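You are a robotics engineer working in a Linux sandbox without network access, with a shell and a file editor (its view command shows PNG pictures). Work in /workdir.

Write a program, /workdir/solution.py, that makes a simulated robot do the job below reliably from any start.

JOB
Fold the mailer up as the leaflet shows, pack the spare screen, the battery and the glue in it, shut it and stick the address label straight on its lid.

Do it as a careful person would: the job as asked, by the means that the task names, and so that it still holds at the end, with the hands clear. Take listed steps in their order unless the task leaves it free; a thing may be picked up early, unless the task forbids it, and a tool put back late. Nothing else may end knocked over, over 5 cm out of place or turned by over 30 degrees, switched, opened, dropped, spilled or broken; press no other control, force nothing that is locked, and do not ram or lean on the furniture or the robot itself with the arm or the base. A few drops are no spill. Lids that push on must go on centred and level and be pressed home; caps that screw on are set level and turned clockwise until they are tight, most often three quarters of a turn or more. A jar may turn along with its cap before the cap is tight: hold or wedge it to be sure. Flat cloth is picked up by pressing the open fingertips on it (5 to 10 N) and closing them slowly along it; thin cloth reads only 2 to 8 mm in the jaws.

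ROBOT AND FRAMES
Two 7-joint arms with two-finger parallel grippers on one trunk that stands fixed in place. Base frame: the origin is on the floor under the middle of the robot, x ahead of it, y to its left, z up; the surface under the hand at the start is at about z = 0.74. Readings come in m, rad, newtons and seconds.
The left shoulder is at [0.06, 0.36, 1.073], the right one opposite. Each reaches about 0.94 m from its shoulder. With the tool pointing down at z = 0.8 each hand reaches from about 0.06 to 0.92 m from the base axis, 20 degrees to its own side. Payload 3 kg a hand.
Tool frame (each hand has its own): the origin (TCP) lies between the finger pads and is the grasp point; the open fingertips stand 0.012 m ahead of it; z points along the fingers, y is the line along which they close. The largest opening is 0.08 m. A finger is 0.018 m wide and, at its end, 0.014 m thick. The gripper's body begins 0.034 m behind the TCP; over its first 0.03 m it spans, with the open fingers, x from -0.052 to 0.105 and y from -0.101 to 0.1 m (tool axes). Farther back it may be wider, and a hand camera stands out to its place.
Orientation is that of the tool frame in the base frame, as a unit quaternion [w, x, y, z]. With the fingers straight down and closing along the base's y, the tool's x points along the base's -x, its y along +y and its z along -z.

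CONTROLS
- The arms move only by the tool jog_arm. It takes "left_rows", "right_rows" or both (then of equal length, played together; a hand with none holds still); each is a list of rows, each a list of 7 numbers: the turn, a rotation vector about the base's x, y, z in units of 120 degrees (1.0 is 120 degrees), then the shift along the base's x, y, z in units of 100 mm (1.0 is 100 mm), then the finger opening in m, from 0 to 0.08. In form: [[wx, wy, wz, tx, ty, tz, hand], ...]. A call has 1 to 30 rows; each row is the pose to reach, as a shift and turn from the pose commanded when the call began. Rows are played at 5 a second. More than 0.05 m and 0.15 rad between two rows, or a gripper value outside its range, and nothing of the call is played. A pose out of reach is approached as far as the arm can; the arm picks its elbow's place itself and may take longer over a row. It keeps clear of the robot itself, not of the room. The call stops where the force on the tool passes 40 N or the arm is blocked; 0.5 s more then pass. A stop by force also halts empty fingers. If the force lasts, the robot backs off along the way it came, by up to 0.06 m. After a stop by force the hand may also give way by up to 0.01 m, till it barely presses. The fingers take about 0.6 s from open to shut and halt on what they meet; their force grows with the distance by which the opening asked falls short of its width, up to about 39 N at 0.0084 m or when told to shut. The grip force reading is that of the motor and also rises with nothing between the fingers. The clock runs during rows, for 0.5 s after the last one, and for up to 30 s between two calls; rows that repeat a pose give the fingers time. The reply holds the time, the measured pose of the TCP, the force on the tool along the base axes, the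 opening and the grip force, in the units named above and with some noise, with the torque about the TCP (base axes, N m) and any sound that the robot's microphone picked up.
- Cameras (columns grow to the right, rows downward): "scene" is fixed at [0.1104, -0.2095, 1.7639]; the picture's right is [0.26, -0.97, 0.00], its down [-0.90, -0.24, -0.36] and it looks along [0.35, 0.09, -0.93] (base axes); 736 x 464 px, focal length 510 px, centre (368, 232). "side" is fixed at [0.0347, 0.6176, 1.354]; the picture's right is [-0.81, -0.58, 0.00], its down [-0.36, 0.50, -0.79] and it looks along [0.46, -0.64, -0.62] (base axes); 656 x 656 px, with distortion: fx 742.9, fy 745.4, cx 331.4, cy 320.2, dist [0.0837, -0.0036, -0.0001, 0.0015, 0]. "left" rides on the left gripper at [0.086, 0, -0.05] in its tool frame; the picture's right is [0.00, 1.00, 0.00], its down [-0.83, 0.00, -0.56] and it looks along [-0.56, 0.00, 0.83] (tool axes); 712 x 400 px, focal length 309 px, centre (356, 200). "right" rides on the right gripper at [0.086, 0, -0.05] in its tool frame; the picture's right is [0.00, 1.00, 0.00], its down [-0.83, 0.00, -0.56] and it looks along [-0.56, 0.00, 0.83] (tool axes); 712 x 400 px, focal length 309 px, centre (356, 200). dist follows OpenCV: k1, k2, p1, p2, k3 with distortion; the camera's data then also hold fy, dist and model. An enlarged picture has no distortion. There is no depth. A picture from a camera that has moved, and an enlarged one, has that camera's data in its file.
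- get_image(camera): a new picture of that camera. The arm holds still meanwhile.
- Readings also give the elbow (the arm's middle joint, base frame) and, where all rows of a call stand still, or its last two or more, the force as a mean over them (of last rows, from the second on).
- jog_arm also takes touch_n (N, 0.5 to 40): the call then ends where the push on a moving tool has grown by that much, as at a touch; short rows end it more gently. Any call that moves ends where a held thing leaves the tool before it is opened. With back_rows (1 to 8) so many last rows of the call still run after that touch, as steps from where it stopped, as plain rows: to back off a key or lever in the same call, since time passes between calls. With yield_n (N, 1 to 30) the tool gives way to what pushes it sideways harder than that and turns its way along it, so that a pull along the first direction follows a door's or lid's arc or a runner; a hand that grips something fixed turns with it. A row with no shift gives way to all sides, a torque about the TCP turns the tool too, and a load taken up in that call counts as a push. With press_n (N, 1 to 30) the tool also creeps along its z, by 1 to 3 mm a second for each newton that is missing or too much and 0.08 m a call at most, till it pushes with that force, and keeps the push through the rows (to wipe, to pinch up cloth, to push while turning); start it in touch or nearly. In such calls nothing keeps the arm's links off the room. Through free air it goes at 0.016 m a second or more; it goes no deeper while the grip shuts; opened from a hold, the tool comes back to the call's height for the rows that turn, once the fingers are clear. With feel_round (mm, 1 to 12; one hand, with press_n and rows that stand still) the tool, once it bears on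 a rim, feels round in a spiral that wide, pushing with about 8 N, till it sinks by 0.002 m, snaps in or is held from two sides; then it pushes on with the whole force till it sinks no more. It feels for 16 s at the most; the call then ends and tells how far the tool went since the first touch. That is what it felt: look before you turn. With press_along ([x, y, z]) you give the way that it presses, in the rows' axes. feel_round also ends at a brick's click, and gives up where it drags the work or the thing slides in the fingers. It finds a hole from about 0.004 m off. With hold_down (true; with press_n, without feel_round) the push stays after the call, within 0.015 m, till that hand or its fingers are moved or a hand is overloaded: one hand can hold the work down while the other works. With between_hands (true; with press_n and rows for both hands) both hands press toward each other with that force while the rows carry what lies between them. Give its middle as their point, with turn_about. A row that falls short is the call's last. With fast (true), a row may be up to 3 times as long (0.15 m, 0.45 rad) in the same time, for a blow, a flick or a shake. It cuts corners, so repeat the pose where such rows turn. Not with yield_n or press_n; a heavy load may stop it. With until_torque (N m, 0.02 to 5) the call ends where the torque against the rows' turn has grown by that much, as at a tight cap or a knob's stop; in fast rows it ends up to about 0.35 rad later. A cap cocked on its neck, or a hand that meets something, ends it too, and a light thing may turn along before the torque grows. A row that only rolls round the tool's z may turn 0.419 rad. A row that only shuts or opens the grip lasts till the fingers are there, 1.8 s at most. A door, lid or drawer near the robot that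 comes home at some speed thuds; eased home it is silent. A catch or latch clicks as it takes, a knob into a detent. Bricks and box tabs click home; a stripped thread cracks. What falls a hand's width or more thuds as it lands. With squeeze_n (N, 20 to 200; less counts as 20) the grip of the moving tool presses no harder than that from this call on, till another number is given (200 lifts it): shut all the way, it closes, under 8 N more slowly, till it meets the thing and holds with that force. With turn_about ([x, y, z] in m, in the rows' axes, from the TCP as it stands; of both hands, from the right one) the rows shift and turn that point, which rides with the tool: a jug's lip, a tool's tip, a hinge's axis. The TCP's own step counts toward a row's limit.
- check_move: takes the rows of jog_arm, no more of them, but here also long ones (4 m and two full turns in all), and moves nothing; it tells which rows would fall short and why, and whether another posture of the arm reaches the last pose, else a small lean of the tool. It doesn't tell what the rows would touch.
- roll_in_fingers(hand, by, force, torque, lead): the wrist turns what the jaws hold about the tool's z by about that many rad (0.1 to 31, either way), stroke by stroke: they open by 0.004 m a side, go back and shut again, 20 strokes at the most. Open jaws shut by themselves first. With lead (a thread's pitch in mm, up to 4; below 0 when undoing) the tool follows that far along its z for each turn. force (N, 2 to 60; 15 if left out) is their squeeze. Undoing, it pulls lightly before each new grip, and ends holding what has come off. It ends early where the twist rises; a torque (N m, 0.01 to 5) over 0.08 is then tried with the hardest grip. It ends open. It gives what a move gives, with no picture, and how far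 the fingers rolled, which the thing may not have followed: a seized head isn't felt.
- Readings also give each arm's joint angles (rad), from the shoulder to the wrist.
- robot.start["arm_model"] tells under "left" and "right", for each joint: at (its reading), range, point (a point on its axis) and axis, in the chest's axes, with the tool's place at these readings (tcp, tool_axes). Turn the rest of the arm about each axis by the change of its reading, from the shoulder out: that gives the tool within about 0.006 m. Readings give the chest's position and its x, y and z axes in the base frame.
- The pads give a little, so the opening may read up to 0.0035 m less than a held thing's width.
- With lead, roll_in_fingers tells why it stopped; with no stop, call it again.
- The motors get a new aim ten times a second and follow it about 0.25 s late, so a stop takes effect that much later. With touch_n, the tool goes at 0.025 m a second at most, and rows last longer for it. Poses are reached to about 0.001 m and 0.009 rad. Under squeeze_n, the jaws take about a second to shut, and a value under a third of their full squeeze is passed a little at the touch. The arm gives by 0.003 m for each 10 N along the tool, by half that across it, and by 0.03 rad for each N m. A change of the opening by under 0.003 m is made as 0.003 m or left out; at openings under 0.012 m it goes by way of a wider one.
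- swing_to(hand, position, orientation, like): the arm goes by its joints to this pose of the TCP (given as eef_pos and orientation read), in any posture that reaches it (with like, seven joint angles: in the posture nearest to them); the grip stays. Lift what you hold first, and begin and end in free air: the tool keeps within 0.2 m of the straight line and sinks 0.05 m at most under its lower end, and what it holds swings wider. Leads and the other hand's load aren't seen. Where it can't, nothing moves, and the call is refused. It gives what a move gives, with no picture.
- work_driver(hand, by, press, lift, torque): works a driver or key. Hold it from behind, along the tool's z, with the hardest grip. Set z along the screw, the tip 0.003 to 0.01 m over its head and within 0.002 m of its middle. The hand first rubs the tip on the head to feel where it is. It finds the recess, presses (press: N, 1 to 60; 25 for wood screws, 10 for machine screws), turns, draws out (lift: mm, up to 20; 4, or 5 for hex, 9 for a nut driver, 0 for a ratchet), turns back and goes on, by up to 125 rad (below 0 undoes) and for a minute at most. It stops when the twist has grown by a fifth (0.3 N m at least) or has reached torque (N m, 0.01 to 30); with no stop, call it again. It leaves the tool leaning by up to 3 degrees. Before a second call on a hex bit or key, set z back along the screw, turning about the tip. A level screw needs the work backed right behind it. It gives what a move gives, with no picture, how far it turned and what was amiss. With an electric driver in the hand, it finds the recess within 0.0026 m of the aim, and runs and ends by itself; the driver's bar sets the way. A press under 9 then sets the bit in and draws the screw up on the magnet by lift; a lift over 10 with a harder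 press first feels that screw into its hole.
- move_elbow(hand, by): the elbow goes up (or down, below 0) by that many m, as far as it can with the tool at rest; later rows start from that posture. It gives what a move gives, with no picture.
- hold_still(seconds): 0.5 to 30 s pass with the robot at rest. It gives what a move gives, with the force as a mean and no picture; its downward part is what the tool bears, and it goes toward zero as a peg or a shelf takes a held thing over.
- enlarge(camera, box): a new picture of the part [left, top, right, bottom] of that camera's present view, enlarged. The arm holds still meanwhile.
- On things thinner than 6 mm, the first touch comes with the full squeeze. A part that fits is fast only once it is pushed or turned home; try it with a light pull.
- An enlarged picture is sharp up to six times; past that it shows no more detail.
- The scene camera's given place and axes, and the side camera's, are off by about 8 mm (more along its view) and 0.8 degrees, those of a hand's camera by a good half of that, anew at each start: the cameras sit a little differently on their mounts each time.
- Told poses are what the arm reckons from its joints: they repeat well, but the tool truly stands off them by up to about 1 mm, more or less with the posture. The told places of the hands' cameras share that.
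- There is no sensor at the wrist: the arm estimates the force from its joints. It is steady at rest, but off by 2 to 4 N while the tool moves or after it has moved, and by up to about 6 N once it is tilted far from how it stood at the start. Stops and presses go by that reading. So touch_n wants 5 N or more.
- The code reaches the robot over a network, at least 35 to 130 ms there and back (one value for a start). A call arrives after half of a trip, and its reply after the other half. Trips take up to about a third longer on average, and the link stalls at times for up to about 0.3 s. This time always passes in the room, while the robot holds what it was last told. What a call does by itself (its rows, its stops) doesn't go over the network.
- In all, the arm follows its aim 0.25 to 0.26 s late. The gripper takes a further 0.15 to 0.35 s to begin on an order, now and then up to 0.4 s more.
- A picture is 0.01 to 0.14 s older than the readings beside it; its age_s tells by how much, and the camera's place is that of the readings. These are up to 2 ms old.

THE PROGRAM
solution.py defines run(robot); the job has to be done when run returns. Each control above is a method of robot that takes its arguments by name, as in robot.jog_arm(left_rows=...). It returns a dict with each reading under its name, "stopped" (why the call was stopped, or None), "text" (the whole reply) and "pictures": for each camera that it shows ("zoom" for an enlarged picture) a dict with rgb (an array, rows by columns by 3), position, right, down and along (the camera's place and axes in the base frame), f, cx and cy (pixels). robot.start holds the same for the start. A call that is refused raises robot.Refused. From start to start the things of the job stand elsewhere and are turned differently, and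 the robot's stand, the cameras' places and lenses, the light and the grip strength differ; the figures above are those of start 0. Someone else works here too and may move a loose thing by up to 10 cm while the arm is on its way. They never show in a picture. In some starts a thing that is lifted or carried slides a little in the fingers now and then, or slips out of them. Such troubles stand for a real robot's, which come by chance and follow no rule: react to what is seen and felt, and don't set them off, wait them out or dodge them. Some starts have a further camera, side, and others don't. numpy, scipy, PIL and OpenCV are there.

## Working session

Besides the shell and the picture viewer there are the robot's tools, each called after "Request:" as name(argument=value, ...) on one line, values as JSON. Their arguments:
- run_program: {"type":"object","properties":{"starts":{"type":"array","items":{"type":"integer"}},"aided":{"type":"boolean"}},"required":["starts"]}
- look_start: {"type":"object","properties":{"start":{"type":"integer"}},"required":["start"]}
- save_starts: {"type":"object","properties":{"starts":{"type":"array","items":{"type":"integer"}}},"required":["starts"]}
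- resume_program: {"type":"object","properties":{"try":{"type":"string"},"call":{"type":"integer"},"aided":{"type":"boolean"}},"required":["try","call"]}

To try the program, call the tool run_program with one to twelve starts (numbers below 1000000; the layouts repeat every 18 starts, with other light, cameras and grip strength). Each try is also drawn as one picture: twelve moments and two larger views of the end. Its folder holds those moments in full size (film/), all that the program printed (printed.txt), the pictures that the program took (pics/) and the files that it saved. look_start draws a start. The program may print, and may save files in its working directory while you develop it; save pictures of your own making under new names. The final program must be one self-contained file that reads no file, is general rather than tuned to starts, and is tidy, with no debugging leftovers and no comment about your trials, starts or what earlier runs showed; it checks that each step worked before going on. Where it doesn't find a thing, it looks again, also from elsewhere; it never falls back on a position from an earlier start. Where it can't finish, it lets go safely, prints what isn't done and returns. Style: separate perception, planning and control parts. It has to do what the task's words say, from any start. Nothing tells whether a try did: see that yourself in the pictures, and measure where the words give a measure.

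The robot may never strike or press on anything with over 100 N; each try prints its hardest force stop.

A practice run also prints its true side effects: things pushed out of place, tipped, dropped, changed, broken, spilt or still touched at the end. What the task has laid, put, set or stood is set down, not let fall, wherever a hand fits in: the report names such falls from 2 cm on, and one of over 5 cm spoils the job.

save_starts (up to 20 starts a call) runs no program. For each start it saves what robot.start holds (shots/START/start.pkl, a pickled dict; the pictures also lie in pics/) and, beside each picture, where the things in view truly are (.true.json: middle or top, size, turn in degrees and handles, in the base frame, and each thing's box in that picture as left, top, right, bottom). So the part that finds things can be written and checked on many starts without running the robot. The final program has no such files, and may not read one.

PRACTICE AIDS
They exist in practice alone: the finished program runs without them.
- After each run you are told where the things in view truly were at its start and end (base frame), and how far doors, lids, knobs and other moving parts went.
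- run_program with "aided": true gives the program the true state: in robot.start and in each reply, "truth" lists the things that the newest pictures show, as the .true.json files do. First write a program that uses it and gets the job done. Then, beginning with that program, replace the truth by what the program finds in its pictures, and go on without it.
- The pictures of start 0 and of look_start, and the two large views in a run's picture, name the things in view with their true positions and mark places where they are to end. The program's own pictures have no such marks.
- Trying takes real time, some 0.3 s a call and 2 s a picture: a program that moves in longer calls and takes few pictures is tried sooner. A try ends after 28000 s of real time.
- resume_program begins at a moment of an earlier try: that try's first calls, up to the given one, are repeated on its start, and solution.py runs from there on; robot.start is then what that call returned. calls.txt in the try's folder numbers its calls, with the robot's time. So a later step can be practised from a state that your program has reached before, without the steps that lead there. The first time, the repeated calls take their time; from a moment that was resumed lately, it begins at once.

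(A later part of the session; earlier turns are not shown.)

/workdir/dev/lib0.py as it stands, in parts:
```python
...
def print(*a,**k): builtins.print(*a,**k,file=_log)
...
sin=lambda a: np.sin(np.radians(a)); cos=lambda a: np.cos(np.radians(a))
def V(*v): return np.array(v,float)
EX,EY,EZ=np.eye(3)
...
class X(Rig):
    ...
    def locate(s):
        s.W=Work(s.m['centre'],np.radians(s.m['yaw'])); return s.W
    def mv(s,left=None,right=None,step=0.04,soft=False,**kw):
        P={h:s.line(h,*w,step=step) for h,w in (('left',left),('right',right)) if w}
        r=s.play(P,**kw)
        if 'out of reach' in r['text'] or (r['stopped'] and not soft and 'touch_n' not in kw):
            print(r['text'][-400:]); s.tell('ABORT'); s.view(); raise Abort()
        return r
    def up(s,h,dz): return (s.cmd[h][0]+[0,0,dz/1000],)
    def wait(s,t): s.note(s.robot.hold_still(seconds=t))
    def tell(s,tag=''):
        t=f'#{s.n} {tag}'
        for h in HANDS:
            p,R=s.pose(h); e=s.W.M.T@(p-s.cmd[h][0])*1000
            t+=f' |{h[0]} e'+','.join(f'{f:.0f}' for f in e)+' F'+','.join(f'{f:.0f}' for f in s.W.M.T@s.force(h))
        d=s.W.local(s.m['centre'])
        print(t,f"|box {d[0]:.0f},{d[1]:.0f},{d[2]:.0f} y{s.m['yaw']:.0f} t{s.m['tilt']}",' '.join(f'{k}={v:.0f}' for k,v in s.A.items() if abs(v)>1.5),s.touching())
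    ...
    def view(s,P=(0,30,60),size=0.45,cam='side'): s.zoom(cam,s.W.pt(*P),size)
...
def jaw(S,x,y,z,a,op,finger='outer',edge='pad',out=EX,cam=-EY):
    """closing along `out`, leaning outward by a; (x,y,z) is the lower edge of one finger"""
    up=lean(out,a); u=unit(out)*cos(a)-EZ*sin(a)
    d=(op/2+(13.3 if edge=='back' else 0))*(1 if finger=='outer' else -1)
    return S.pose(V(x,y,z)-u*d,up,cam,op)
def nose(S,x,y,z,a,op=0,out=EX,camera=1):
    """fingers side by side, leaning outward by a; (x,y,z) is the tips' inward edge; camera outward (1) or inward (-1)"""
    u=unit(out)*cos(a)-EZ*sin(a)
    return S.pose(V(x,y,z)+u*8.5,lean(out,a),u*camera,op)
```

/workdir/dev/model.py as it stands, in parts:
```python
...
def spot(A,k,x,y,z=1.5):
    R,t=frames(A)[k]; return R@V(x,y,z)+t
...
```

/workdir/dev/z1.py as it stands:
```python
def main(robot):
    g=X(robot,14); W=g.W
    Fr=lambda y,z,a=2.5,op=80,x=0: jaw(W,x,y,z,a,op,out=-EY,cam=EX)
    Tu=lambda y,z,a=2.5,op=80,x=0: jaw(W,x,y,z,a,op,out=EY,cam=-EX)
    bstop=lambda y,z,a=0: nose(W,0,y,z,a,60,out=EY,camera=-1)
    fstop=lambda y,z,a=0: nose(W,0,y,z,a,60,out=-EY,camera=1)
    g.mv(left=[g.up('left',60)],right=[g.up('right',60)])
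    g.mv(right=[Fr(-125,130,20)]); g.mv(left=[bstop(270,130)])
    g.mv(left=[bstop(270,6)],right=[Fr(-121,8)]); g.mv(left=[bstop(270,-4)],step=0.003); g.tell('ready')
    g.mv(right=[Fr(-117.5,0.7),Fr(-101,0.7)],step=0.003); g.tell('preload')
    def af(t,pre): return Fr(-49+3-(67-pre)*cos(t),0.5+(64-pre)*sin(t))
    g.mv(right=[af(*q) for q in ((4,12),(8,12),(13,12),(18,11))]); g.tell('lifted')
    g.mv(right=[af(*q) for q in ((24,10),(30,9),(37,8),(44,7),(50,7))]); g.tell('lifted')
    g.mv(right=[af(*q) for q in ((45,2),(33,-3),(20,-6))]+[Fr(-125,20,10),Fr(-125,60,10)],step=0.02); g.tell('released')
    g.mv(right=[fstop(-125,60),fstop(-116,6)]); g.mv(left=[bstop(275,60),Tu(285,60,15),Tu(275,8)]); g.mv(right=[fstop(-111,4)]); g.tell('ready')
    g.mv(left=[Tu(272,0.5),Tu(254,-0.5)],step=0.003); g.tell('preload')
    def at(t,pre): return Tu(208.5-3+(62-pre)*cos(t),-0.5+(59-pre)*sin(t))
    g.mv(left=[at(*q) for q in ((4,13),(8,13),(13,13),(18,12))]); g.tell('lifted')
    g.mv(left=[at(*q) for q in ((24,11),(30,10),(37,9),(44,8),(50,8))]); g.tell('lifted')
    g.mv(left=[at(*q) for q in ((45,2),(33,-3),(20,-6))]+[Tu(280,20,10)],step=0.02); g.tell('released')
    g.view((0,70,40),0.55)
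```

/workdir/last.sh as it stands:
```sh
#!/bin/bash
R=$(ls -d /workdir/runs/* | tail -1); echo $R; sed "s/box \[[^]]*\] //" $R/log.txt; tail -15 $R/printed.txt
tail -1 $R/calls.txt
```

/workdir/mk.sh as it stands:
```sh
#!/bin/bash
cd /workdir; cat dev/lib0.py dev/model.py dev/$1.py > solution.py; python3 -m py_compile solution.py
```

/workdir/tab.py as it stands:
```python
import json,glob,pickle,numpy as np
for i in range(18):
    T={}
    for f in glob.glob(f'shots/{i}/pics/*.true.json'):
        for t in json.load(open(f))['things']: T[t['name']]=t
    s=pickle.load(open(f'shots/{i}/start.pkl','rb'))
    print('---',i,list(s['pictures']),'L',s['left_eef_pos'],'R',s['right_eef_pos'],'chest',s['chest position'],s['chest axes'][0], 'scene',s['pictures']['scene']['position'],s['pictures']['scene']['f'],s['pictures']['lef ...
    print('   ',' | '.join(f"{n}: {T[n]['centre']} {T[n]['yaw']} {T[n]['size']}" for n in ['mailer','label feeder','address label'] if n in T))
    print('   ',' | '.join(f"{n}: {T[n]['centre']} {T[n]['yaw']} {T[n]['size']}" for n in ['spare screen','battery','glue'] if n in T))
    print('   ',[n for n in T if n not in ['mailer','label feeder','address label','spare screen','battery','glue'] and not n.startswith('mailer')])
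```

```bash
cd /workdir; cat runs/051_start14/log.txt; grep -l "preload" runs/*/log.txt | tail -20; cat runs/047_start14/log.txt | head -20
```

```text
#5 ready |l e1,0,4 F0,-2,7 |r e0,-0,0 F1,0,1 |box 0,0,2 y-86 t0  [l table:0 T:1]
#6 preload |l e-0,3,4 F-1,7,5 |r e0,-4,-0 F2,-11,3 |box -1,6,2 y-86 t0  [l T:-2 table:0] [r F:-1 table:0 base:1]
#7 lifted |l e-2,6,4 F-2,14,3 |r e-0,-6,2 F5,-17,13 |box -1,8,1 y-86 t0 F=44 [l T:-2 table:0] [r F:-1] [arms blade/l7:10]
#8 released |l e0,1,4 F-1,3,5 |r e-0,0,0 F0,-1,0 |box -1,4,2 y-86 t0 F=17 [l T:-2 table:-0]
#9 35 |l e0,1,4 F-1,3,6 |r e0,-2,0 F-0,-4,-0 |box -2,4,3 y-86 t2 B=2 F=29 [l T:-2 table:-0] [r F:-3]
#10 50 |l e0,1,4 F-2,3,6 |r e-1,-2,1 F0,-5,2 |box -2,4,6 y-86 t5 B=5 F=39 [l T:-2 table:-0] [r F:-6]
#11 70 |l e0,1,4 F-2,3,6 |r e0,-1,1 F0,-5,2 |box -1,4,5 y-86 t4 B=4 F=61 [l T:-2 table:-0] [r F:-8]
#12 90 |l e0,1,4 F-1,3,6 |r e-0,-1,1 F1,-3,0 |box -1,4,6 y-86 t5 B=5 F=81 [l T:-2 table:-0] [r F:-5]
#13 120 |l e0,1,4 F-1,3,6 |r e-0,-1,0 F1,-2,1 |box -1,4,6 y-86 t5 B=4 F=118 [l T:-2 table:-0] [r F:-0] [arms blade/hand:41]
#14 141 |l e-0,2,4 F-1,3,6 |r e-1,-3,2 F0,-8,5 |box -2,4,5 y-86 t4 B=4 F=138 Rfe=-2 Lfe=-2 [l T:-2 table:-0] [r F:2] [arms blade/hand:36]
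#16 released |l e-0,2,4 F-1,3,5 |r e0,-0,0 F-1,-2,0 |box -1,4,2 y-86 t0 F=83 [l T:-2 table:-0]
#17 done |l e-0,-0,0 F-1,-0,1 |r e0,-0,-0 F1,-0,2 |box -1,1,2 y-86 t0 F=83 
runs/019_start8/log.txt
runs/021_start8/log.txt
runs/022_start8/log.txt
runs/024_start8/log.txt
runs/025_start8/log.txt
runs/035_start14/log.txt
runs/036_start14/log.txt
runs/038_start14/log.txt
runs/039_start14/log.txt
runs/040_start14/log.txt
runs/041_start14/log.txt
runs/042_start14/log.txt
runs/044_start14/log.txt
runs/046_start14/log.txt
runs/047_start14/log.txt
runs/048_start14/log.txt
runs/049_start14/log.txt
runs/051_start14/log.txt
runs/052_start14/log.txt
runs/053_start14/log.txt
#3 moved |l e-2,0,-0 F-7,-0,0 |r e2,0,1 F7,-1,1 |box 0,0,2 y-40 t0  [l Liw:-1 Low:0 table:1] [r Riw:-1 table:2 Row:2]
#7 ready |l e1,1,2 F-3,2,7 |r e0,1,0 F2,1,0 |box 0,0,2 y-40 t0  [l table:0 LID:0 T:0]
#8 preload |l e0,6,2 F-1,10,4 |r e0,-5,-0 F1,-13,3 |box -1,7,2 y-40 t0  [l T:-2 LID:-0 table:0] [r F:-1 base:0 table:1]
#9 (3, 7, 11, 16, 21) |l e0,7,2 F-0,12,3 |r e0,-5,-0 F-1,-17,4 |box -1,9,2 y-40 t0 F=16 [l T:-2 LID:-0 table:0] [r F:-1 base:1] [arms blade/l7:34]
#10 (26, 31, 36) |l e-0,8,2 F-0,14,2 |r e0,-6,-0 F1,-18,7 |box -1,9,1 y-40 t0 F=27 [l T:-2 LID:-0 table:0] [r F:-2 base:0] [arms blade/l7:2]
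0.63, 0.447, 0.014, 2.325, -0.119, 0.667, -1.693]
right_elbow: [0.2299, -0.2352, 1.322]
right hand out of reach, approached as far as the arm can: row 1 (row 1: the arm would meet the other arm; short by 0.003 m and 0.035 rad)
right joints allow a turn about the tool's z of: [4.363, -2.269]
chest position: [-0.0004, 0.0, 1.073]
chest axes: [[1.0, 0.0, 0.0002], [0.0, 1.0, 0.0], [-0.0002, 0.0, 1.0]]
#11 ABORT |l e-0,8,2 F-0,14,3 |r e0,-16,-6 F1,-17,7 |box -1,9,1 y-40 t0 F=27 [l T:-2 LID:-0 table:0] [r F:-2 base:0] [arms blade/l7:2]
```

View /workdir/runs/053_start14/film.png

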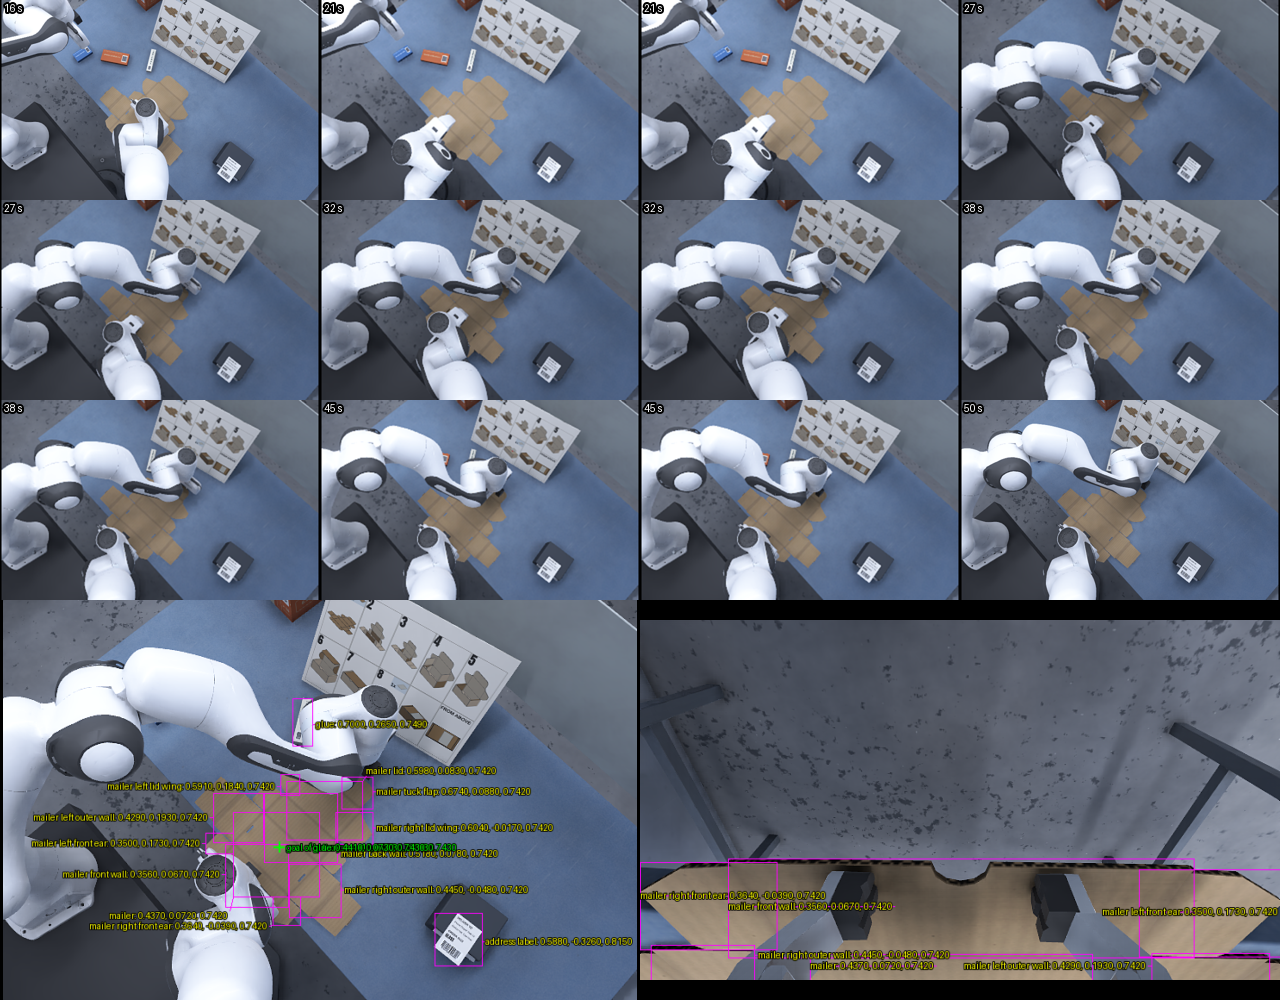

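```bash
cd /workdir; sed -i 's/Fr=lambda y,z,a=2.5,op=80,x=0/Fr=lambda y,z,a=2.5,op=80,x=22/; s/Fr(-101,0.7)/Fr(-100,0.7)/; s/((4,12),(8,12),(13,12),(18,11))/((4,13),(8,13),(13,13),(18,12))/' dev/z1.py; ./mk.sh z1
```

```text
(no output)
```

Request:
resume_program(try="030_start14", call=12, aided=true)

```text
start 14: the program ran to its end; ended at 50 s after 17 calls; force stops 0; side effects: none; picture: runs/054_start14/film.png
truly, at the start (base frame, m): mailer middle [0.449, 0.106, 0.741], turned -86.0 degrees; spare screen middle [0.583, 0.398, 0.748], turned -55.0 degrees; mailer inside top [0.453, 0.106, 0.743], turned -86.0 degrees; battery middle [0.48, 0.523, 0.748], turned -6.0 degrees; glue middle [0.7, 0.265, 0.749], turned -145.0 degrees; address label middle [0.588, -0.326, 0.815], turned -82.0 degrees; mailer left inner wall middle [0.435, 0.297, 0.741], turned to -0.0 degrees (shut 90.0, open 0.0); label feeder middle [0.628, -0.32, 0.777], turned -82.0 degrees; mailer right lid wing middle [0.616, 0.017, 0.741], turned to 0.0 degrees (shut 90.0, open 0.0); mailer left wall top middle [0.437, 0.262, 0.741], turned to -0.0 degrees (shut 90.0, open 0.0); mailer right back ear middle [0.536, 0.005, 0.741], turned to 0.0 degrees (shut 90.0, open 0.0); mailer left outer wall middle [0.44, 0.226, 0.741], turned to -0.0 degrees (shut 90.0, open 0.0); mailer right inner wall middle [0.463, -0.086, 0.741], turned to -0.0 degrees (shut 90.0, open 0.0); mailer left back ear middle [0.521, 0.217, 0.741], turned to 0.0 degrees (shut 90.0, open 0.0); mailer right wall top middle [0.46, -0.051, 0.741], turned to -0.0 degrees (shut 90.0, open 0.0); mailer right outer wall middle [0.457, -0.015, 0.741], turned to -0.0 degrees (shut 90.0, open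 0.0)
truly, at the end (base frame, m): mailer middle [0.453, 0.075, 0.742], turned -86.0 degrees; spare screen middle [0.583, 0.398, 0.748], turned -55.0 degrees; mailer inside top [0.457, 0.075, 0.743], turned -86.0 degrees; battery middle [0.48, 0.523, 0.748], turned -6.0 degrees; glue middle [0.7, 0.265, 0.749], turned -145.0 degrees; address label middle [0.588, -0.326, 0.815], turned -82.0 degrees; mailer tuck flap middle [0.689, 0.091, 0.751], turned to 19.3 degrees (shut 90.0, open 0.0); mailer front wall middle [0.373, 0.069, 0.749], turned to 12.9 degrees (shut 90.0, open 0.0); mailer lid middle [0.614, 0.086, 0.742], turned to -0.0 degrees (shut 90.0, open 0.0); mailer right front ear middle [0.382, -0.037, 0.748], turned to 0.2 degrees (shut 90.0, open 0.0); mailer left front ear middle [0.367, 0.175, 0.748], turned to 0.0 degrees (shut 90.0, open 0.0); mailer right lid wing middle [0.621, -0.015, 0.742], turned to 0.1 degrees (shut 90.0, open 0.0); mailer left lid wing middle [0.607, 0.186, 0.742], turned to 0.1 degrees (shut 90.0, open 0.0); mailer back wall middle [0.535, 0.08, 0.742], turned to -0.0 degrees (shut 90.0, open 0.0); mailer right outer wall middle [0.462, -0.046, 0.742], turned to 0.0 degrees (shut 90.0, open 0.0); mailer left outer wall middle [0.445, 0.195, 0.742], turned to 0.0 degrees (shut 90.0, open 0.0)
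truly, parts that move: mailer left inner wall turns from 90 (shut) to 0 (open) degrees: -0 at the start, -0 to -0 on the way, -0 at the end; mailer right lid wing turns from 90 (shut) to 0 (open) degrees: 0 at the start, 0 to 0.1 on the way, 0.1 at the end; mailer left wall top turns from 90 (shut) to 0 (open) degrees: -0 at the start, -0 to -0 on the way, 0 at the end; mailer right back ear turns from 90 (shut) to 0 (open) degrees: 0 at the start, 0 to 0.2 on the way, 0.2 at the end; mailer left outer wall turns from 90 (shut) to 0 (open) degrees: -0 at the start, -0 to -0 on the way, 0 at the end; mailer right inner wall turns from 90 (shut) to 0 (open) degrees: -0 at the start, -0 to -0 on the way, -0 at the end; mailer left back ear turns from 90 (shut) to 0 (open) degrees: 0 at the start, 0 to 0.2 on the way, 0.2 at the end; mailer right wall top turns from 90 (shut) to 0 (open) degrees: -0 at the start, -0 to -0 on the way, -0 at the end
```

```bash
cd /workdir; ./last.sh
```

```text
/workdir/runs/054_start14
#5 ready |l e1,-0,4 F-1,-4,8 |r e-0,-0,0 F2,-1,0 |box 0,0,2 y-86 t0  [l table:0 T:0]
#6 preload |l e-1,5,4 F0,11,5 |r e-0,-6,-0 F2,-15,4 |box -2,7,2 y-86 t0  [l T:-2 table:0] [r F:-1 table:0 base:1]
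#7 lifted |l e-1,5,4 F0,13,4 |r e0,-6,-1 F-0,-14,2 |box -1,8,7 y-86 t4 B=3 [l T:-2 table:0]
#8 lifted |l e0,2,4 F-2,3,7 |r e0,-0,1 F1,-1,-1 |box -2,4,1 y-86 t0 F=13 [l T:-1 table:0]
#9 released |l e0,2,4 F-1,3,7 |r e1,-0,-0 F-0,-2,1 |box -2,4,2 y-86 t0 F=13 [l T:-2 table:0]
#12 ready |l e0,-0,0 F-1,-2,1 |r e-0,0,0 F0,-1,2 |box -2,2,2 y-86 t0 F=13 [r F:-1]
#13 preload |l e-2,7,3 F-2,18,1 |r e-1,-7,-0 F-0,-17,4 |box -3,-5,2 y-86 t0 F=13 [l T:-3 LID:1] [r F:-0]
#14 lifted |l e-1,7,3 F-2,18,4 |r e-1,-7,-0 F-0,-17,4 |box -3,-6,1 y-86 t0 LID=5 F=13 T=3 [l T:-2] [r F:-1]
#15 lifted |l e-1,4,5 F-0,8,6 |r e-0,-5,-0 F-1,-13,3 |box -3,-4,2 y-86 t0 F=13 T=48 [l T:-1] [r F:-1]
#16 released |l e1,-0,0 F-0,-0,1 |r e0,0,-0 F-0,-2,-1 |box -3,2,2 y-86 t0 F=13 T=19 [r F:-0]
29 49.9 s enlarge
```

```bash
cd /workdir; cat > dev/z1.py <<'EOF'
def main(robot):
    g=X(robot,14); W=g.W
    Fr=lambda y,z,a=2.5,op=80,x=22: jaw(W,x,y,z,a,op,out=-EY,cam=EX)
    Tu=lambda y,z,a=2.5,op=80,x=0: jaw(W,x,y,z,a,op,out=EY,cam=-EX)
    bstop=lambda y,z,a=0: nose(W,0,y,z,a,60,out=EY,camera=-1)
    fstop=lambda y,z,a=0: nose(W,0,y,z,a,60,out=-EY,camera=1)
    g.mv(left=[g.up('left',60)],right=[g.up('right',60)])
    g.mv(right=[Fr(-125,130,20)]); g.mv(left=[bstop(270,130)])
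    g.mv(left=[bstop(270,6)],right=[Fr(-121,8)]); g.mv(left=[bstop(270,-4)],step=0.003); g.tell('ready')
    g.mv(right=[Fr(-117.5,0.7),Fr(-101,0.7)],step=0.003); g.tell('preload')
    tilt=lambda z: np.degrees(np.arcsin((3.5-z)/(80 if z<3.5 else 93)))
    def af(t,pre):
        z=0.5+(64-pre)*sin(t); return Fr(-49+3-(67-pre)*cos(t),z,max(-10,tilt(z)))
    g.mv(right=[af(*q) for q in ((4,12),(8,12),(13,12),(18,11))]); g.tell('lifted')
    g.mv(right=[af(*q) for q in ((24,10),(30,10),(37,10),(44,10),(50,10))]); g.tell('lifted')
    g.mv(right=[af(*q) for q in ((45,2),(33,-3),(20,-6))]+[Fr(-125,20,10),Fr(-125,60,10)],step=0.02); g.tell('released')
    g.mv(right=[fstop(-125,60),fstop(-116,6)]); g.mv(left=[bstop(275,60),Tu(285,60,15),Tu(275,8)]); g.mv(right=[fstop(-111,4)]); g.tell('ready')
    g.mv(left=[Tu(272,0.5),Tu(254,-0.5)],step=0.003); g.tell('preload')
    def at(t,pre): return Tu(208.5-3+(62-pre)*cos(t),-0.5+(59-pre)*sin(t))
    g.mv(left=[at(*q) for q in ((4,13),(8,13),(13,13),(18,12))]); g.tell('lifted')
    g.mv(left=[at(*q) for q in ((24,11),(30,10),(37,9),(44,8),(50,8))]); g.tell('lifted')
    g.mv(left=[at(*q) for q in ((45,2),(33,-3),(20,-6))]+[Tu(280,20,10),Tu(280,60,10)],step=0.02); g.tell('released')
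    W=g.locate()
    g.mv(left=[bstop(275,60),bstop(270,8),bstop(265,6)]); g.mv(right=[fstop(-125,60),Fr(-125,60,20),Fr(-120,8,20)]); g.tell('ready')
    def arc(th,a=20):
        c=spot({'F':th},'F',0,-113,0)+V(0,3,0); t=max(th,90-a); return Fr(c[1]+11*cos(t),max(6,c[2]-11*sin(t)),a)
    t0=g.A['F']
    for a,b in ((t0-3,50),(50,90),(90,141)):
        g.mv(right=[arc(t) for t in np.arange(a,b,7)]+[arc(b)],step=0.02); g.tell(b)
    g.wait(15)
    g.mv(right=[arc(t) for t in np.arange(132,60,-7)]); g.tell('released')
    g.mv(right=[g.up('right',60)],left=[bstop(280,60)]); g.tell('done')
    W=g.locate()
    hold=lambda z: nose(W,178,0,z+17*sin(15),15,60,out=EX,camera=1)
    g.mv(right=[hold(110),hold(8)]); g.mv(right=[hold(-4)],step=0.003); g.tell('hold')
    g.mv(left=[Tu(285,60,35),Tu(280,12,35)])
    T0=g.A['T']
    def arc(th):
        l=np.clip(0.8*th,0,11); A={'B':th,'LID':l,'T':T0+0.35*l}; a=np.interp(th,(0,40),(35,20))
        c=spot(A,'T',0,267.5,0); t=max(sum(A.values()),90-a); return Tu(c[1]-11*cos(t),max(9,c[2]-11*sin(t)),a)
    for a,b in ((-2,10),(10,30),(30,60),(60,90),(90,120),(120,140)):
        g.mv(left=[arc(t) for t in np.arange(a,b,5)]+[arc(b)]); g.tell(b)
    g.view((0,0,60),0.5); g.wait(15); g.tell('held')
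    g.mv(left=[arc(t) for t in np.arange(132,50,-7)]); g.tell('released')
    g.mv(left=[g.up('left',60)]); g.tell('done'); g.view((0,30,80),0.5)
EOF
./mk.sh z1
```

```text
(no output)
```

Request:
resume_program(try="030_start14", call=12, aided=true)

```text
start 14: the program ran to its end; ended at 91 s after 28 calls; force stops 0; side effects: order mailer right inner is still touched; picture: runs/055_start14/film.png
truly, at the start (base frame, m): mailer middle [0.449, 0.106, 0.741], turned -86.0 degrees; spare screen middle [0.583, 0.398, 0.748], turned -55.0 degrees; mailer inside top [0.453, 0.106, 0.743], turned -86.0 degrees; battery middle [0.48, 0.523, 0.748], turned -6.0 degrees; glue middle [0.7, 0.265, 0.749], turned -145.0 degrees; address label middle [0.588, -0.326, 0.815], turned -82.0 degrees; mailer left inner wall middle [0.435, 0.297, 0.741], turned to -0.0 degrees (shut 90.0, open 0.0); label feeder middle [0.628, -0.32, 0.777], turned -82.0 degrees; mailer right lid wing middle [0.616, 0.017, 0.741], turned to 0.0 degrees (shut 90.0, open 0.0); mailer left wall top middle [0.437, 0.262, 0.741], turned to -0.0 degrees (shut 90.0, open 0.0); mailer right back ear middle [0.536, 0.005, 0.741], turned to 0.0 degrees (shut 90.0, open 0.0); mailer left outer wall middle [0.44, 0.226, 0.741], turned to -0.0 degrees (shut 90.0, open 0.0); mailer right inner wall middle [0.463, -0.086, 0.741], turned to -0.0 degrees (shut 90.0, open 0.0); mailer left back ear middle [0.521, 0.217, 0.741], turned to 0.0 degrees (shut 90.0, open 0.0); mailer right wall top middle [0.46, -0.051, 0.741], turned to -0.0 degrees (shut 90.0, open 0.0); mailer right outer wall middle [0.457, -0.015, 0.741], turned to -0.0 degrees (shut 90.0, open 0.0)
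truly, at the end (base frame, m): mailer middle [0.451, 0.075, 0.742], turned -86.0 degrees; spare screen middle [0.583, 0.398, 0.748], turned -55.0 degrees; mailer inside top [0.455, 0.075, 0.743], turned -86.0 degrees; battery middle [0.48, 0.523, 0.748], turned -6.0 degrees; glue middle [0.7, 0.265, 0.749], turned -145.0 degrees; address label middle [0.588, -0.326, 0.815], turned -82.0 degrees; mailer right inner wall middle [0.465, -0.117, 0.741], turned to 0.2 degrees (shut 90.0, open 0.0); mailer right wall top middle [0.462, -0.082, 0.741], turned to -0.1 degrees (shut 90.0, open 0.0); mailer right outer wall middle [0.46, -0.046, 0.741], turned to -0.0 degrees (shut 90.0, open 0.0); mailer tuck flap middle [0.687, 0.091, 0.749], turned to 14.1 degrees (shut 90.0, open 0.0); mailer right front ear middle [0.406, -0.035, 0.772], turned to -1.0 degrees (shut 90.0, open 0.0); mailer right back ear middle [0.538, -0.026, 0.742], turned to 0.2 degrees (shut 90.0, open 0.0); mailer lid middle [0.612, 0.086, 0.742], turned to 0.0 degrees (shut 90.0, open 0.0); mailer left lid wing middle [0.605, 0.186, 0.742], turned to 0.1 degrees (shut 90.0, open 0.0); mailer right lid wing middle [0.619, -0.015, 0.742], turned to 0.1 degrees (shut 90.0, open 0.0); mailer front wall middle [0.399, 0.071, 0.773], turned to 83.4 degrees (shut 90.0, open 0.0)
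truly, parts that move: mailer left inner wall turns from 90 (shut) to 0 (open) degrees: -0 at the start, -0 to -0 on the way, -0 at the end; mailer right lid wing turns from 90 (shut) to 0 (open) degrees: 0 at the start, 0 to 0.1 on the way, 0.1 at the end; mailer left wall top turns from 90 (shut) to 0 (open) degrees: -0 at the start, -0 to -0 on the way, 0 at the end; mailer right back ear turns from 90 (shut) to 0 (open) degrees: 0 at the start, 0 to 0.2 on the way, 0.2 at the end; mailer left outer wall turns from 90 (shut) to 0 (open) degrees: -0 at the start, -0 to -0 on the way, 0 at the end; mailer right inner wall turns from 90 (shut) to 0 (open) degrees: -0 at the start, -0 to 0.2 on the way, 0.2 at the end; mailer left back ear turns from 90 (shut) to 0 (open) degrees: 0 at the start, 0 to 0.2 on the way, 0.2 at the end; mailer right wall top turns from 90 (shut) to 0 (open) degrees: -0 at the start, -0.1 to -0 on the way, -0.1 at the end
```

```bash
cd /workdir; ./last.sh
```

```text
/workdir/runs/055_start14
#5 ready |l e1,-0,4 F-0,-4,8 |r e0,-0,-0 F2,-1,0 |box 0,0,2 y-86 t0  [l table:0 T:0]
#6 preload |l e-1,4,4 F-1,9,4 |r e-1,-5,0 F2,-14,3 |box -2,7,2 y-86 t0  [l T:-2 table:0] [r F:-0 table:1 base:1]
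#7 lifted |l e-1,5,4 F-2,11,4 |r e-0,-5,-0 F0,-12,4 |box -2,7,2 y-86 t0 F=13 [l T:-2 table:0] [r F:-1 base:1]
#8 lifted |l e-3,6,4 F-1,17,3 |r e-1,-5,2 F3,-16,10 |box -2,9,1 y-86 t0 F=41 [l T:-3 table:-0] [r F:-1] [arms blade/l7:23]
#9 released |l e0,1,4 F-1,2,8 |r e-0,-1,0 F1,-1,1 |box -3,3,2 y-86 t0 F=15 [l T:-1 table:0]
#12 ready |l e0,-0,0 F-1,-2,1 |r e1,-0,-0 F0,-1,2 |box -3,2,2 y-86 t0 F=15 [r F:0]
#13 preload |l e-2,7,3 F-2,17,1 |r e-0,-6,-0 F-0,-15,4 |box -3,-6,2 y-86 t0 F=15 [l T:-2 LID:1] [r F:-1]
#14 lifted |l e-2,7,3 F-2,15,3 |r e-0,-7,-0 F-1,-15,3 |box -3,-6,1 y-86 t0 LID=5 F=15 T=3 [l T:-2] [r F:-1]
#15 lifted |l e-0,0,-0 F1,-1,1 |r e0,-0,-1 F-0,-0,-0 |box -3,2,2 y-86 t0 F=15 T=14 [r F:0]
#16 released |l e-0,-0,-1 F-1,-1,0 |r e0,-0,-1 F0,-1,-1 |box -3,2,2 y-86 t0 F=15 T=14 [r F:0]
#18 ready |l e0,-0,0 F-0,-0,2 |r e1,-0,-0 F1,0,1 |box -0,-2,2 y-86 t0 F=15 T=14 [l T:-1]
#19 50 |l e-1,2,2 F-1,6,2 |r e-1,-2,0 F1,-8,2 |box -1,2,2 y-86 t1 F=47 T=16 [l T:-2] [r F:-1]
#20 90 |l e-1,2,2 F-1,4,3 |r e-0,-2,0 F2,-4,0 |box 0,1,6 y-86 t5 B=5 F=84 T=16 [l T:1] [r F:-5]
#21 141 |l e-1,3,3 F-1,7,3 |r e-1,-3,1 F-0,-10,5 |box -1,3,4 y-86 t3 B=3 F=139 Rfe=-4 Lfe=-4 T=17 [l T:-0] [r F:2] [arms blade/hand:39]
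#23 released |l e0,-0,0 F-2,-0,1 |r e-0,0,-0 F1,-1,-1 |box -0,-2,2 y-86 t0 F=84 T=14 [l T:-1]
#24 done |l e0,0,-0 F-2,-0,1 |r e0,0,-0 F2,-0,-0 |box -0,-2,2 y-86 t0 F=84 T=14 
#26 hold |l e0,-0,1 F-0,-1,0 |r e0,-0,7 F-2,-9,19 |box 0,0,2 y-86 t0 F=84 T=14 [r Riw:0]
ct_force: [-8.2, 1.7, 19.1]
right_wrist_torque: [-0.29, -0.17, -0.03]
right_opening: 0.0604
right_gripper_force: 0.1
right_joint angles: [-0.038, 0.541, 0.487, 2.496, 0.051, 0.075, -1.311]
right_elbow: [0.2869, -0.3299, 1.3059]
left joints allow a turn about the tool's z of: [2.793, -2.967]
chest position: [-0.0006, 0.0, 1.073]
chest axes: [[1.0, 0.0, 0.0004], [0.0, 1.0, 0.0], [-0.0004, 0.0, 1.0]]
#27 ABORT |l e-0,7,45 F-1,-2,-0 |r e0,-0,7 F-2,-8,19 |box 0,0,2 y-86 t0 F=83 T=14 [r Riw:0]
40 90.6 s enlarge
```

```bash
cd /workdir; python3 -c "
import pickle,numpy as np
np.set_printoptions(precision=4,suppress=True,linewidth=200)
s=pickle.load(open('shots/14/start.pkl','rb'))
for h in ('left','right'):
    m=s['arm_model'][h]
    for k,v in m.items(): print(h,k,np.array(v).tolist())
print([k for k in s])
"; grep -h "out of reach" runs/055_start14/log.txt runs/055_start14/printed.txt; grep -n "reach" runs/05[25]*/calls.txt | head; python3 tab.py | head -40 | cut -c1-220
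```

```text
left at [-0.23265, -0.32184, 0.04398, 2.4953, 0.0171, 0.96813, -0.20106]
left range [[-2.86234, 2.86234], [-1.72788, 1.72788], [-2.86234, 2.86234], [0.10472, 3.03687], [-2.86234, 2.86234], [-0.57596, 3.12414], [-3.64774, 2.07694]]
left point [[0.06, 0.36, 0.0], [0.06, 0.36, 0.0], [-0.0373, 0.337, 0.2998], [0.0396, 0.3515, 0.3258], [0.3957, 0.4224, 0.1761], [0.3957, 0.4224, 0.1761], [0.482, 0.4399, 0.0691]]
left axis [[0.0, 0.0, -1.0], [-0.2305, 0.9731, 0.0], [0.3078, 0.0729, -0.9486], [-0.1898, 0.9817, 0.0139], [-0.8072, -0.1641, 0.567], [-0.1993, 0.9799, -0.0002], [0.0002, 0.0002, 1.0]]
left slides [False, False, False, False, False, False, False]
left tcp [0.4819, 0.4399, -0.0309]
left tool_axes [[-1.0, 0.0004, 0.0002], [0.0004, 1.0, -0.0002], [-0.0002, -0.0002, -1.0]]
right at [0.31643, 0.28362, 0.07924, 1.71514, -0.02426, 1.14354, 0.40265]
right range [[-2.86234, 2.86234], [-1.72788, 1.72788], [-2.86234, 2.86234], [0.10472, 3.03687], [-2.86234, 2.86234], [-0.57596, 3.12414], [-3.64774, 2.07694]]
right point [[0.06, -0.36, 0.0], [0.06, -0.36, 0.0], [0.144, -0.3325, 0.3034], [0.217, -0.3017, 0.2804], [0.5708, -0.1532, 0.1964], [0.5708, -0.1532, 0.1964], [0.6518, -0.1187, 0.0894]]
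right axis [[0.0, 0.0, 1.0], [-0.3112, 0.9503, 0.0], [0.2659, 0.0871, 0.9601], [-0.3825, 0.9237, 0.0222], [0.8374, 0.3567, -0.4142], [-0.3919, 0.92, 0.0002], [0.0001, 0.0002, -1.0]]
right slides [False, False, False, False, False, False, False]
right tcp [0.6518, -0.1186, -0.0106]
right tool_axes [[-1.0, -0.0001, -0.0001], [-0.0001, 1.0, 0.0002], [0.0001, 0.0002, -1.0]]
['stopped', 'text', 'time_s', 'left_eef_pos', 'left_orientation', 'left_contact_force', 'left_wrist_torque', 'left_opening', 'left_gripper_force', 'left_joint angles', 'left_elbow', 'right_eef_pos', 'right_orientation', 'right_contact_force', 'right_wrist_torque', 'right_opening', 'right_gripper_force', 'right_joint angles', 'right_elbow', 'chest position', 'chest axes', 'pictures', 'arm_model']
--- 0 ['scene', 'right', 'left', 'side'] L [0.4812, 0.0633, 1.0219] R [0.5578, -0.3124, 0.9875] chest [0.0, 0.0001, 1.073] [1.0, 0.0004, 0.0] scene [ 0.1104 -0.2095  1.7639] 510.3 309.0 (400, 712, 3)
    mailer: [0.383, -0.259, 0.741] -79.0 [0.176, 0.098, 0.003] | label feeder: [0.598, -0.463, 0.777] -72.0 [0.12, 0.118, 0.075] | address label: [0.559, -0.475, 0.815] -72.0 [0.06, 0.085, 0.0]
    spare screen: [0.617, 0.084, 0.748] 152.0 [0.132, 0.058, 0.016] | battery: [0.368, 0.312, 0.748] -76.0 [0.085, 0.048, 0.016] | glue: [0.512, 0.228, 0.749] -170.0 [0.115, 0.024, 0.018]
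    []
--- 1 ['scene', 'right', 'left', 'side'] L [0.5147, 0.1907, 1.0012] R [0.4969, -0.2514, 1.0454] chest [0.0001, -0.0, 1.0731] [1.0, 0.0004, 0.0] scene [ 0.3881 -0.148   1.8269] 532.3 309.0 (400, 712, 3)
    mailer: [0.484, -0.069, 0.741] -106.0 [0.176, 0.098, 0.003] | address label: [0.508, -0.504, 0.815] -70.0 [0.06, 0.085, 0.0]
    spare screen: [0.687, 0.115, 0.748] 41.0 [0.132, 0.058, 0.016] | battery: [0.476, 0.242, 0.748] 47.0 [0.085, 0.048, 0.016] | glue: [0.771, 0.228, 0.749] 178.0 [0.115, 0.024, 0.018]
    []
--- 2 ['scene', 'right', 'left', 'side'] L [0.5557, 0.2773, 1.0778] R [0.5342, -0.2332, 0.9872] chest [-0.0001, 0.0001, 1.073] [1.0, 0.0004, 0.0] scene [ 0.3757 -0.2141  1.8037] 351.5 309.0 (400, 712, 3)
    mailer: [0.545, -0.087, 0.741] -106.0 [0.176, 0.098, 0.003] | label feeder: [0.587, -0.379, 0.777] -57.0 [0.12, 0.118, 0.075] | address label: [0.553, -0.402, 0.815] -57.0 [0.06, 0.085, 0.0]
    spare screen: [0.489, 0.268, 0.748] -91.0 [0.132, 0.058, 0.016] | battery: [0.759, 0.155, 0.748] 168.0 [0.085, 0.048, 0.016] | glue: [0.662, 0.393, 0.749] 37.0 [0.115, 0.024, 0.018]
    []
--- 3 ['scene', 'right', 'left', 'side'] L [0.4786, 0.2096, 1.0833] R [0.5185, -0.1907, 1.06] chest [-0.0, -0.0, 1.0729] [1.0, 0.0, 0.0] scene [0.6664 0.1662 2.1847] 554.1 309.0 (400, 712, 3)
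    mailer: [0.685, -0.036, 0.741] 130.0 [0.176, 0.098, 0.003] | address label: [0.53, -0.467, 0.815] -95.0 [0.06, 0.085, 0.0]
    spare screen: [0.485, 0.183, 0.748] 38.0 [0.132, 0.058, 0.016] | battery: [0.709, 0.174, 0.748] -41.0 [0.085, 0.048, 0.016] | glue: [0.554, 0.331, 0.749] -89.0 [0.115, 0.024, 0.018]
    []
--- 4 ['scene', 'right', 'left', 'side'] L [0.5405, 0.2285, 1.0271] R [0.4888, -0.1599, 0.9825] chest [-0.0001, -0.0, 1.0729] [1.0, 0.0004, 0.0] scene [0.333  0.0218 1.8047] 349.2 309.0 (400, 712, 3)
    mailer: [0.56, -0.055, 0.741] -9.0 [0.176, 0.098, 0.003] | address label: [0.508, -0.436, 0.815] -61.0 [0.06, 0.085, 0.0]
    spare screen: [0.46, 0.245, 0.748] 136.0 [0.132, 0.058, 0.016] | battery: [0.589, 0.327, 0.748] 67.0 [0.085, 0.048, 0.016] | glue: [0.672, 0.209, 0.749] -19.0 [0.115, 0.024, 0.018]
    []
--- 5 ['scene', 'right', 'left', 'side'] L [0.6303, 0.2239, 0.986] R [0.6121, -0.2695, 1.0372] chest [0.0002, 0.0001, 1.073] [1.0, 0.0, 0.0] scene [ 0.2293 -0.073   1.7784] 484.2 309.0 (400, 712, 3)
    mailer: [0.67, -0.112, 0.741] 68.0 [0.176, 0.098, 0.003] | label feeder: [0.616, -0.401, 0.777] -112.0 [0.12, 0.118, 0.075] | address label: [0.578, -0.385, 0.815] -112.0 [0.06, 0.085, 0.0]
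    spare screen: [0.399, 0.184, 0.748] -177.0 [0.132, 0.058, 0.016] | battery: [0.572, 0.224, 0.748] 61.0 [0.085, 0.048, 0.016] | glue: [0.724, 0.252, 0.749] 98.0 [0.115, 0.024, 0.018]
    []
--- 6 ['scene', 'right', 'left', 'side'] L [0.6372, 0.1807, 1.079] R [0.58, -0.2338, 1.0114] chest [-0.0, -0.0, 1.073] [1.0, 0.0004, 0.0] scene [0.2119 0.1187 2.0989] 637.4 309.0 (400, 712, 3)
    mailer: [0.531, -0.107, 0.741] -126.0 [0.176, 0.098, 0.003] | address label: [0.657, -0.429, 0.815] -108.0 [0.06, 0.085, 0.0]
    spare screen: [0.491, 0.115, 0.748] -160.0 [0.132, 0.058, 0.016] | battery: [0.584, 0.305, 0.748] 9.0 [0.085, 0.048, 0.016] | glue: [0.658, 0.202, 0.749] 57.0 [0.115, 0.024, 0.018]
    []
--- 7 ['scene', 'right', 'left', 'side'] L [0.5772, 0.1275, 1.0638] R [0.4534, -0.2588, 1.034] chest [0.0, 0.0, 1.0728] [1.0, 0.0, 0.0] scene [0.4665 0.0984 2.1626] 585.7 309.0 (400, 712, 3)
    mailer: [0.464, -0.197, 0.741] -74.0 [0.176, 0.098, 0.003] | address label: [0.627, -0.396, 0.815] -88.0 [0.06, 0.085, 0.0]
    spare screen: [0.684, 0.207, 0.748] 54.0 [0.132, 0.058, 0.016] | battery: [0.449, 0.296, 0.748] -163.0 [0.085, 0.048, 0.016] | glue: [0.647, 0.075, 0.749] -172.0 [0.115, 0.024, 0.018]
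    []
--- 8 ['scene', 'right', 'left', 'side'] L [0.5903, 0.2476, 0.9776] R [0.4968, -0.2462, 1.0293] chest [0.0, 0.0001, 1.073] [1.0, 0.0004, 0.0] scene [0.2327 0.1679 1.7728] 383.3 309.0 (400, 712, 3)
    mailer: [0.467, -0.15, 0.741] -29.0 [0.176, 0.098, 0.003] | label feeder: [0.442, -0.459, 0.777] -104.0 [0.12, 0.118, 0.075] | address label: [0.402, -0.449, 0.815] -104.0 [0.06, 0.085, 0.0]
    spare screen: [0.279, 0.196, 0.748] 94.0 [0.132, 0.058, 0.016] | battery: [0.417, 0.206, 0.748] 31.0 [0.085, 0.048, 0.016] | glue: [0.527, 0.197, 0.749] -110.0 [0.115, 0.024, 0.018]
    ['sealed ampelvo carton']
--- 9 ['scene', 'right', 'left', 'side'] L [0.5823, 0.3214, 1.0653] R [0.5328, -0.1139, 1.0117] chest [0.0002, 0.0, 1.0729] [1.0, 0.0004, 0.0] scene [0.5559 0.1385 1.8211] 369.3 309.0 (400, 712, 3)
    mailer: [0.473, -0.015, 0.741] 127.0 [0.176, 0.098, 0.003] | address label: [0.606, -0.382, 0.815] -84.0 [0.06, 0.085, 0.0]
    spare screen: [0.601, 0.174, 0.748] -12.0 [0.132, 0.058, 0.016] | battery: [0.47, 0.315, 0.748] 137.0 [0.085, 0.048, 0.016] | glue: [0.648, 0.372, 0.749] -92.0 [0.115, 0.024, 0.018]
    []Exception ignored on flushing sys.stdout:
BrokenPipeError: [Errno 32] Broken pipe
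```

```bash
cd /workdir; cat > dev/z2.py <<'EOF'
def main(robot):
    g=X(robot,14); W=g.W; g.A.update(F=15)
    Fr=lambda y,z,a=2.5,op=80,x=22: jaw(W,x,y,z,a,op,out=-EY,cam=EX)
    Tu=lambda y,z,a=2.5,op=80,x=0: jaw(W,x,y,z,a,op,out=EY,cam=-EX)
    bstop=lambda y,z,a=0: nose(W,0,y,z,a,60,out=EY,camera=-1)
    fstop=lambda y,z,a=0: nose(W,0,y,z,a,60,out=-EY,camera=1)
    g.cmd['left'][2]=0.08; g.cmd['right'][2]=0.06
    g.mv(left=[Tu(270,0.5),Tu(264,0),Tu(253,-3)],step=0.003); g.tell('preload')
    tilt=lambda z: np.degrees(np.arcsin((3.5-z)/(80 if z<3.5 else 93)))
    def at(t,pre):
        z=0.5+(59-pre)*sin(t); return Tu(208.5-3+(62-pre)*cos(t),z-3.5,max(-10,tilt(z)))
    g.mv(left=[at(*q) for q in ((4,14),(8,14),(13,14),(18,13))]); g.tell('lifted')
    g.mv(left=[at(*q) for q in ((24,12),(30,11),(37,10),(44,9))]); g.tell('lifted')
    g.mv(left=[at(*q) for q in ((42,2),(33,-3),(20,-6))]+[Tu(280,20,10),Tu(280,60,10)],step=0.02); g.tell('released')
    W=g.locate()
    g.mv(left=[bstop(275,60),bstop(270,8),bstop(265,6)]); g.mv(right=[fstop(-125,60),Fr(-125,60,20),Fr(-120,8,20)]); g.tell('ready')
    def arc(th,a=20):
        c=spot({'F':th},'F',0,-113,0)+V(0,3,0); t=max(th,90-a); return Fr(c[1]+11*cos(t),max(6,c[2]-11*sin(t)),a)
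    t0=g.A['F']
    for a,b in ((t0-3,50),(50,90),(90,141)):
        g.mv(right=[arc(t) for t in np.arange(a,b,7)]+[arc(b)],step=0.02); g.tell(b)
    g.wait(15)
    g.mv(right=[arc(t) for t in np.arange(132,60,-7)]); g.tell('released')
    g.mv(right=[g.up('right',60)],left=[bstop(280,60)]); g.tell('done')
    W=g.locate()
    hold=lambda z: nose(W,178,0,z+17*sin(15),15,60,out=EX,camera=1)
    g.mv(right=[hold(110),hold(8)]); g.mv(right=[hold(-4)],step=0.003); g.tell('hold')
    g.mv(left=[Tu(280,60,22),Tu(276,7,22)])
    T0=g.A['T']
    def arc(th):
        l=np.clip(0.8*th,0,8); A={'B':th,'LID':l,'T':T0+0.35*l}; a=22
        c=spot(A,'T',0,267.5,0); t=max(sum(A.values()),90-a); return Tu(c[1]-12*cos(t),max(7,c[2]-12*sin(t)),a)
    for a,b in ((-2,10),(10,30),(30,60),(60,90),(90,120),(120,140)):
        g.mv(left=[arc(t) for t in np.arange(a,b,5)]+[arc(b)]); g.tell(b)
    g.view((0,0,60),0.5); g.wait(15); g.tell('held')
    g.mv(left=[arc(t) for t in np.arange(132,50,-7)]); g.tell('released')
    g.mv(left=[g.up('left',60)]); g.tell('done'); g.view((0,30,80),0.5)
EOF
./mk.sh z2; sed -n 20,26p runs/055_start14/calls.txt
```

```text
20 32.3 s jog_arm
21 34.5 s jog_arm
22 38.0 s jog_arm
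23 42.2 s jog_arm
24 42.9 s jog_arm
25 45.5 s jog_arm
26 46.9 s jog_arm
```

Request:
resume_program(try="055_start14", call=24, aided=true)

```text
start 14: the program ran to its end; ended at 122 s after 26 calls; force stops 0; side effects: order mailer right inner is still touched; picture: runs/056_start14/film.png
truly, at the start (base frame, m): mailer middle [0.449, 0.106, 0.741], turned -86.0 degrees; spare screen middle [0.583, 0.398, 0.748], turned -55.0 degrees; mailer inside top [0.453, 0.106, 0.743], turned -86.0 degrees; battery middle [0.48, 0.523, 0.748], turned -6.0 degrees; glue middle [0.7, 0.265, 0.749], turned -145.0 degrees; address label middle [0.588, -0.326, 0.815], turned -82.0 degrees; mailer left inner wall middle [0.435, 0.297, 0.741], turned to -0.0 degrees (shut 90.0, open 0.0); label feeder middle [0.628, -0.32, 0.777], turned -82.0 degrees; mailer right lid wing middle [0.616, 0.017, 0.741], turned to 0.0 degrees (shut 90.0, open 0.0); mailer left wall top middle [0.437, 0.262, 0.741], turned to -0.0 degrees (shut 90.0, open 0.0); mailer right back ear middle [0.536, 0.005, 0.741], turned to 0.0 degrees (shut 90.0, open 0.0); mailer left outer wall middle [0.44, 0.226, 0.741], turned to -0.0 degrees (shut 90.0, open 0.0); mailer right inner wall middle [0.463, -0.086, 0.741], turned to -0.0 degrees (shut 90.0, open 0.0); mailer left back ear middle [0.521, 0.217, 0.741], turned to 0.0 degrees (shut 90.0, open 0.0); mailer right wall top middle [0.46, -0.051, 0.741], turned to -0.0 degrees (shut 90.0, open 0.0); mailer right outer wall middle [0.457, -0.015, 0.741], turned to -0.0 degrees (shut 90.0, open 0.0)
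truly, at the end (base frame, m): mailer middle [0.45, 0.075, 0.742], turned -86.0 degrees; spare screen middle [0.583, 0.398, 0.748], turned -55.0 degrees; mailer inside top [0.454, 0.075, 0.743], turned -86.0 degrees; battery middle [0.48, 0.523, 0.748], turned -6.0 degrees; glue middle [0.7, 0.265, 0.749], turned -145.0 degrees; address label middle [0.588, -0.326, 0.815], turned -82.0 degrees; mailer right inner wall middle [0.463, -0.116, 0.741], turned to 0.5 degrees (shut 90.0, open 0.0); mailer right wall top middle [0.461, -0.082, 0.741], turned to -0.5 degrees (shut 90.0, open 0.0); mailer right outer wall middle [0.458, -0.046, 0.742], turned to -0.0 degrees (shut 90.0, open 0.0); mailer tuck flap middle [0.522, 0.08, 0.928], turned to 15.1 degrees (shut 90.0, open 0.0); mailer right front ear middle [0.405, -0.035, 0.772], turned to -1.1 degrees (shut 90.0, open 0.0); mailer right back ear middle [0.512, -0.027, 0.772], turned to -1.2 degrees (shut 90.0, open 0.0); mailer right lid wing middle [0.525, -0.021, 0.852], turned to 0.1 degrees (shut 90.0, open 0.0); mailer lid middle [0.518, 0.08, 0.852], turned to 1.4 degrees (shut 90.0, open 0.0); mailer left lid wing middle [0.51, 0.18, 0.852], turned to 0.1 degrees (shut 90.0, open 0.0); mailer front wall middle [0.397, 0.071, 0.773], turned to 83.5 degrees (shut 90.0, open 0.0)
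truly, parts that move: mailer left inner wall turns from 90 (shut) to 0 (open) degrees: -0 at the start, -0 to -0 on the way, -0 at the end; mailer right lid wing turns from 90 (shut) to 0 (open) degrees: 0 at the start, 0 to 0.1 on the way, 0.1 at the end; mailer left wall top turns from 90 (shut) to 0 (open) degrees: -0 at the start, -0 to -0 on the way, 0 at the end; mailer right back ear turns from 90 (shut) to 0 (open) degrees: 0 at the start, -3.3 to 0.2 on the way, -1.2 at the end; mailer left outer wall turns from 90 (shut) to 0 (open) degrees: -0 at the start, -0 to -0 on the way, 0 at the end; mailer right inner wall turns from 90 (shut) to 0 (open) degrees: -0 at the start, -0 to 0.7 on the way, 0.5 at the end; mailer left back ear turns from 90 (shut) to 0 (open) degrees: 0 at the start, 0 to 0.2 on the way, 0.2 at the end; mailer right wall top turns from 90 (shut) to 0 (open) degrees: -0 at the start, -0.5 to -0 on the way, -0.5 at the end
```

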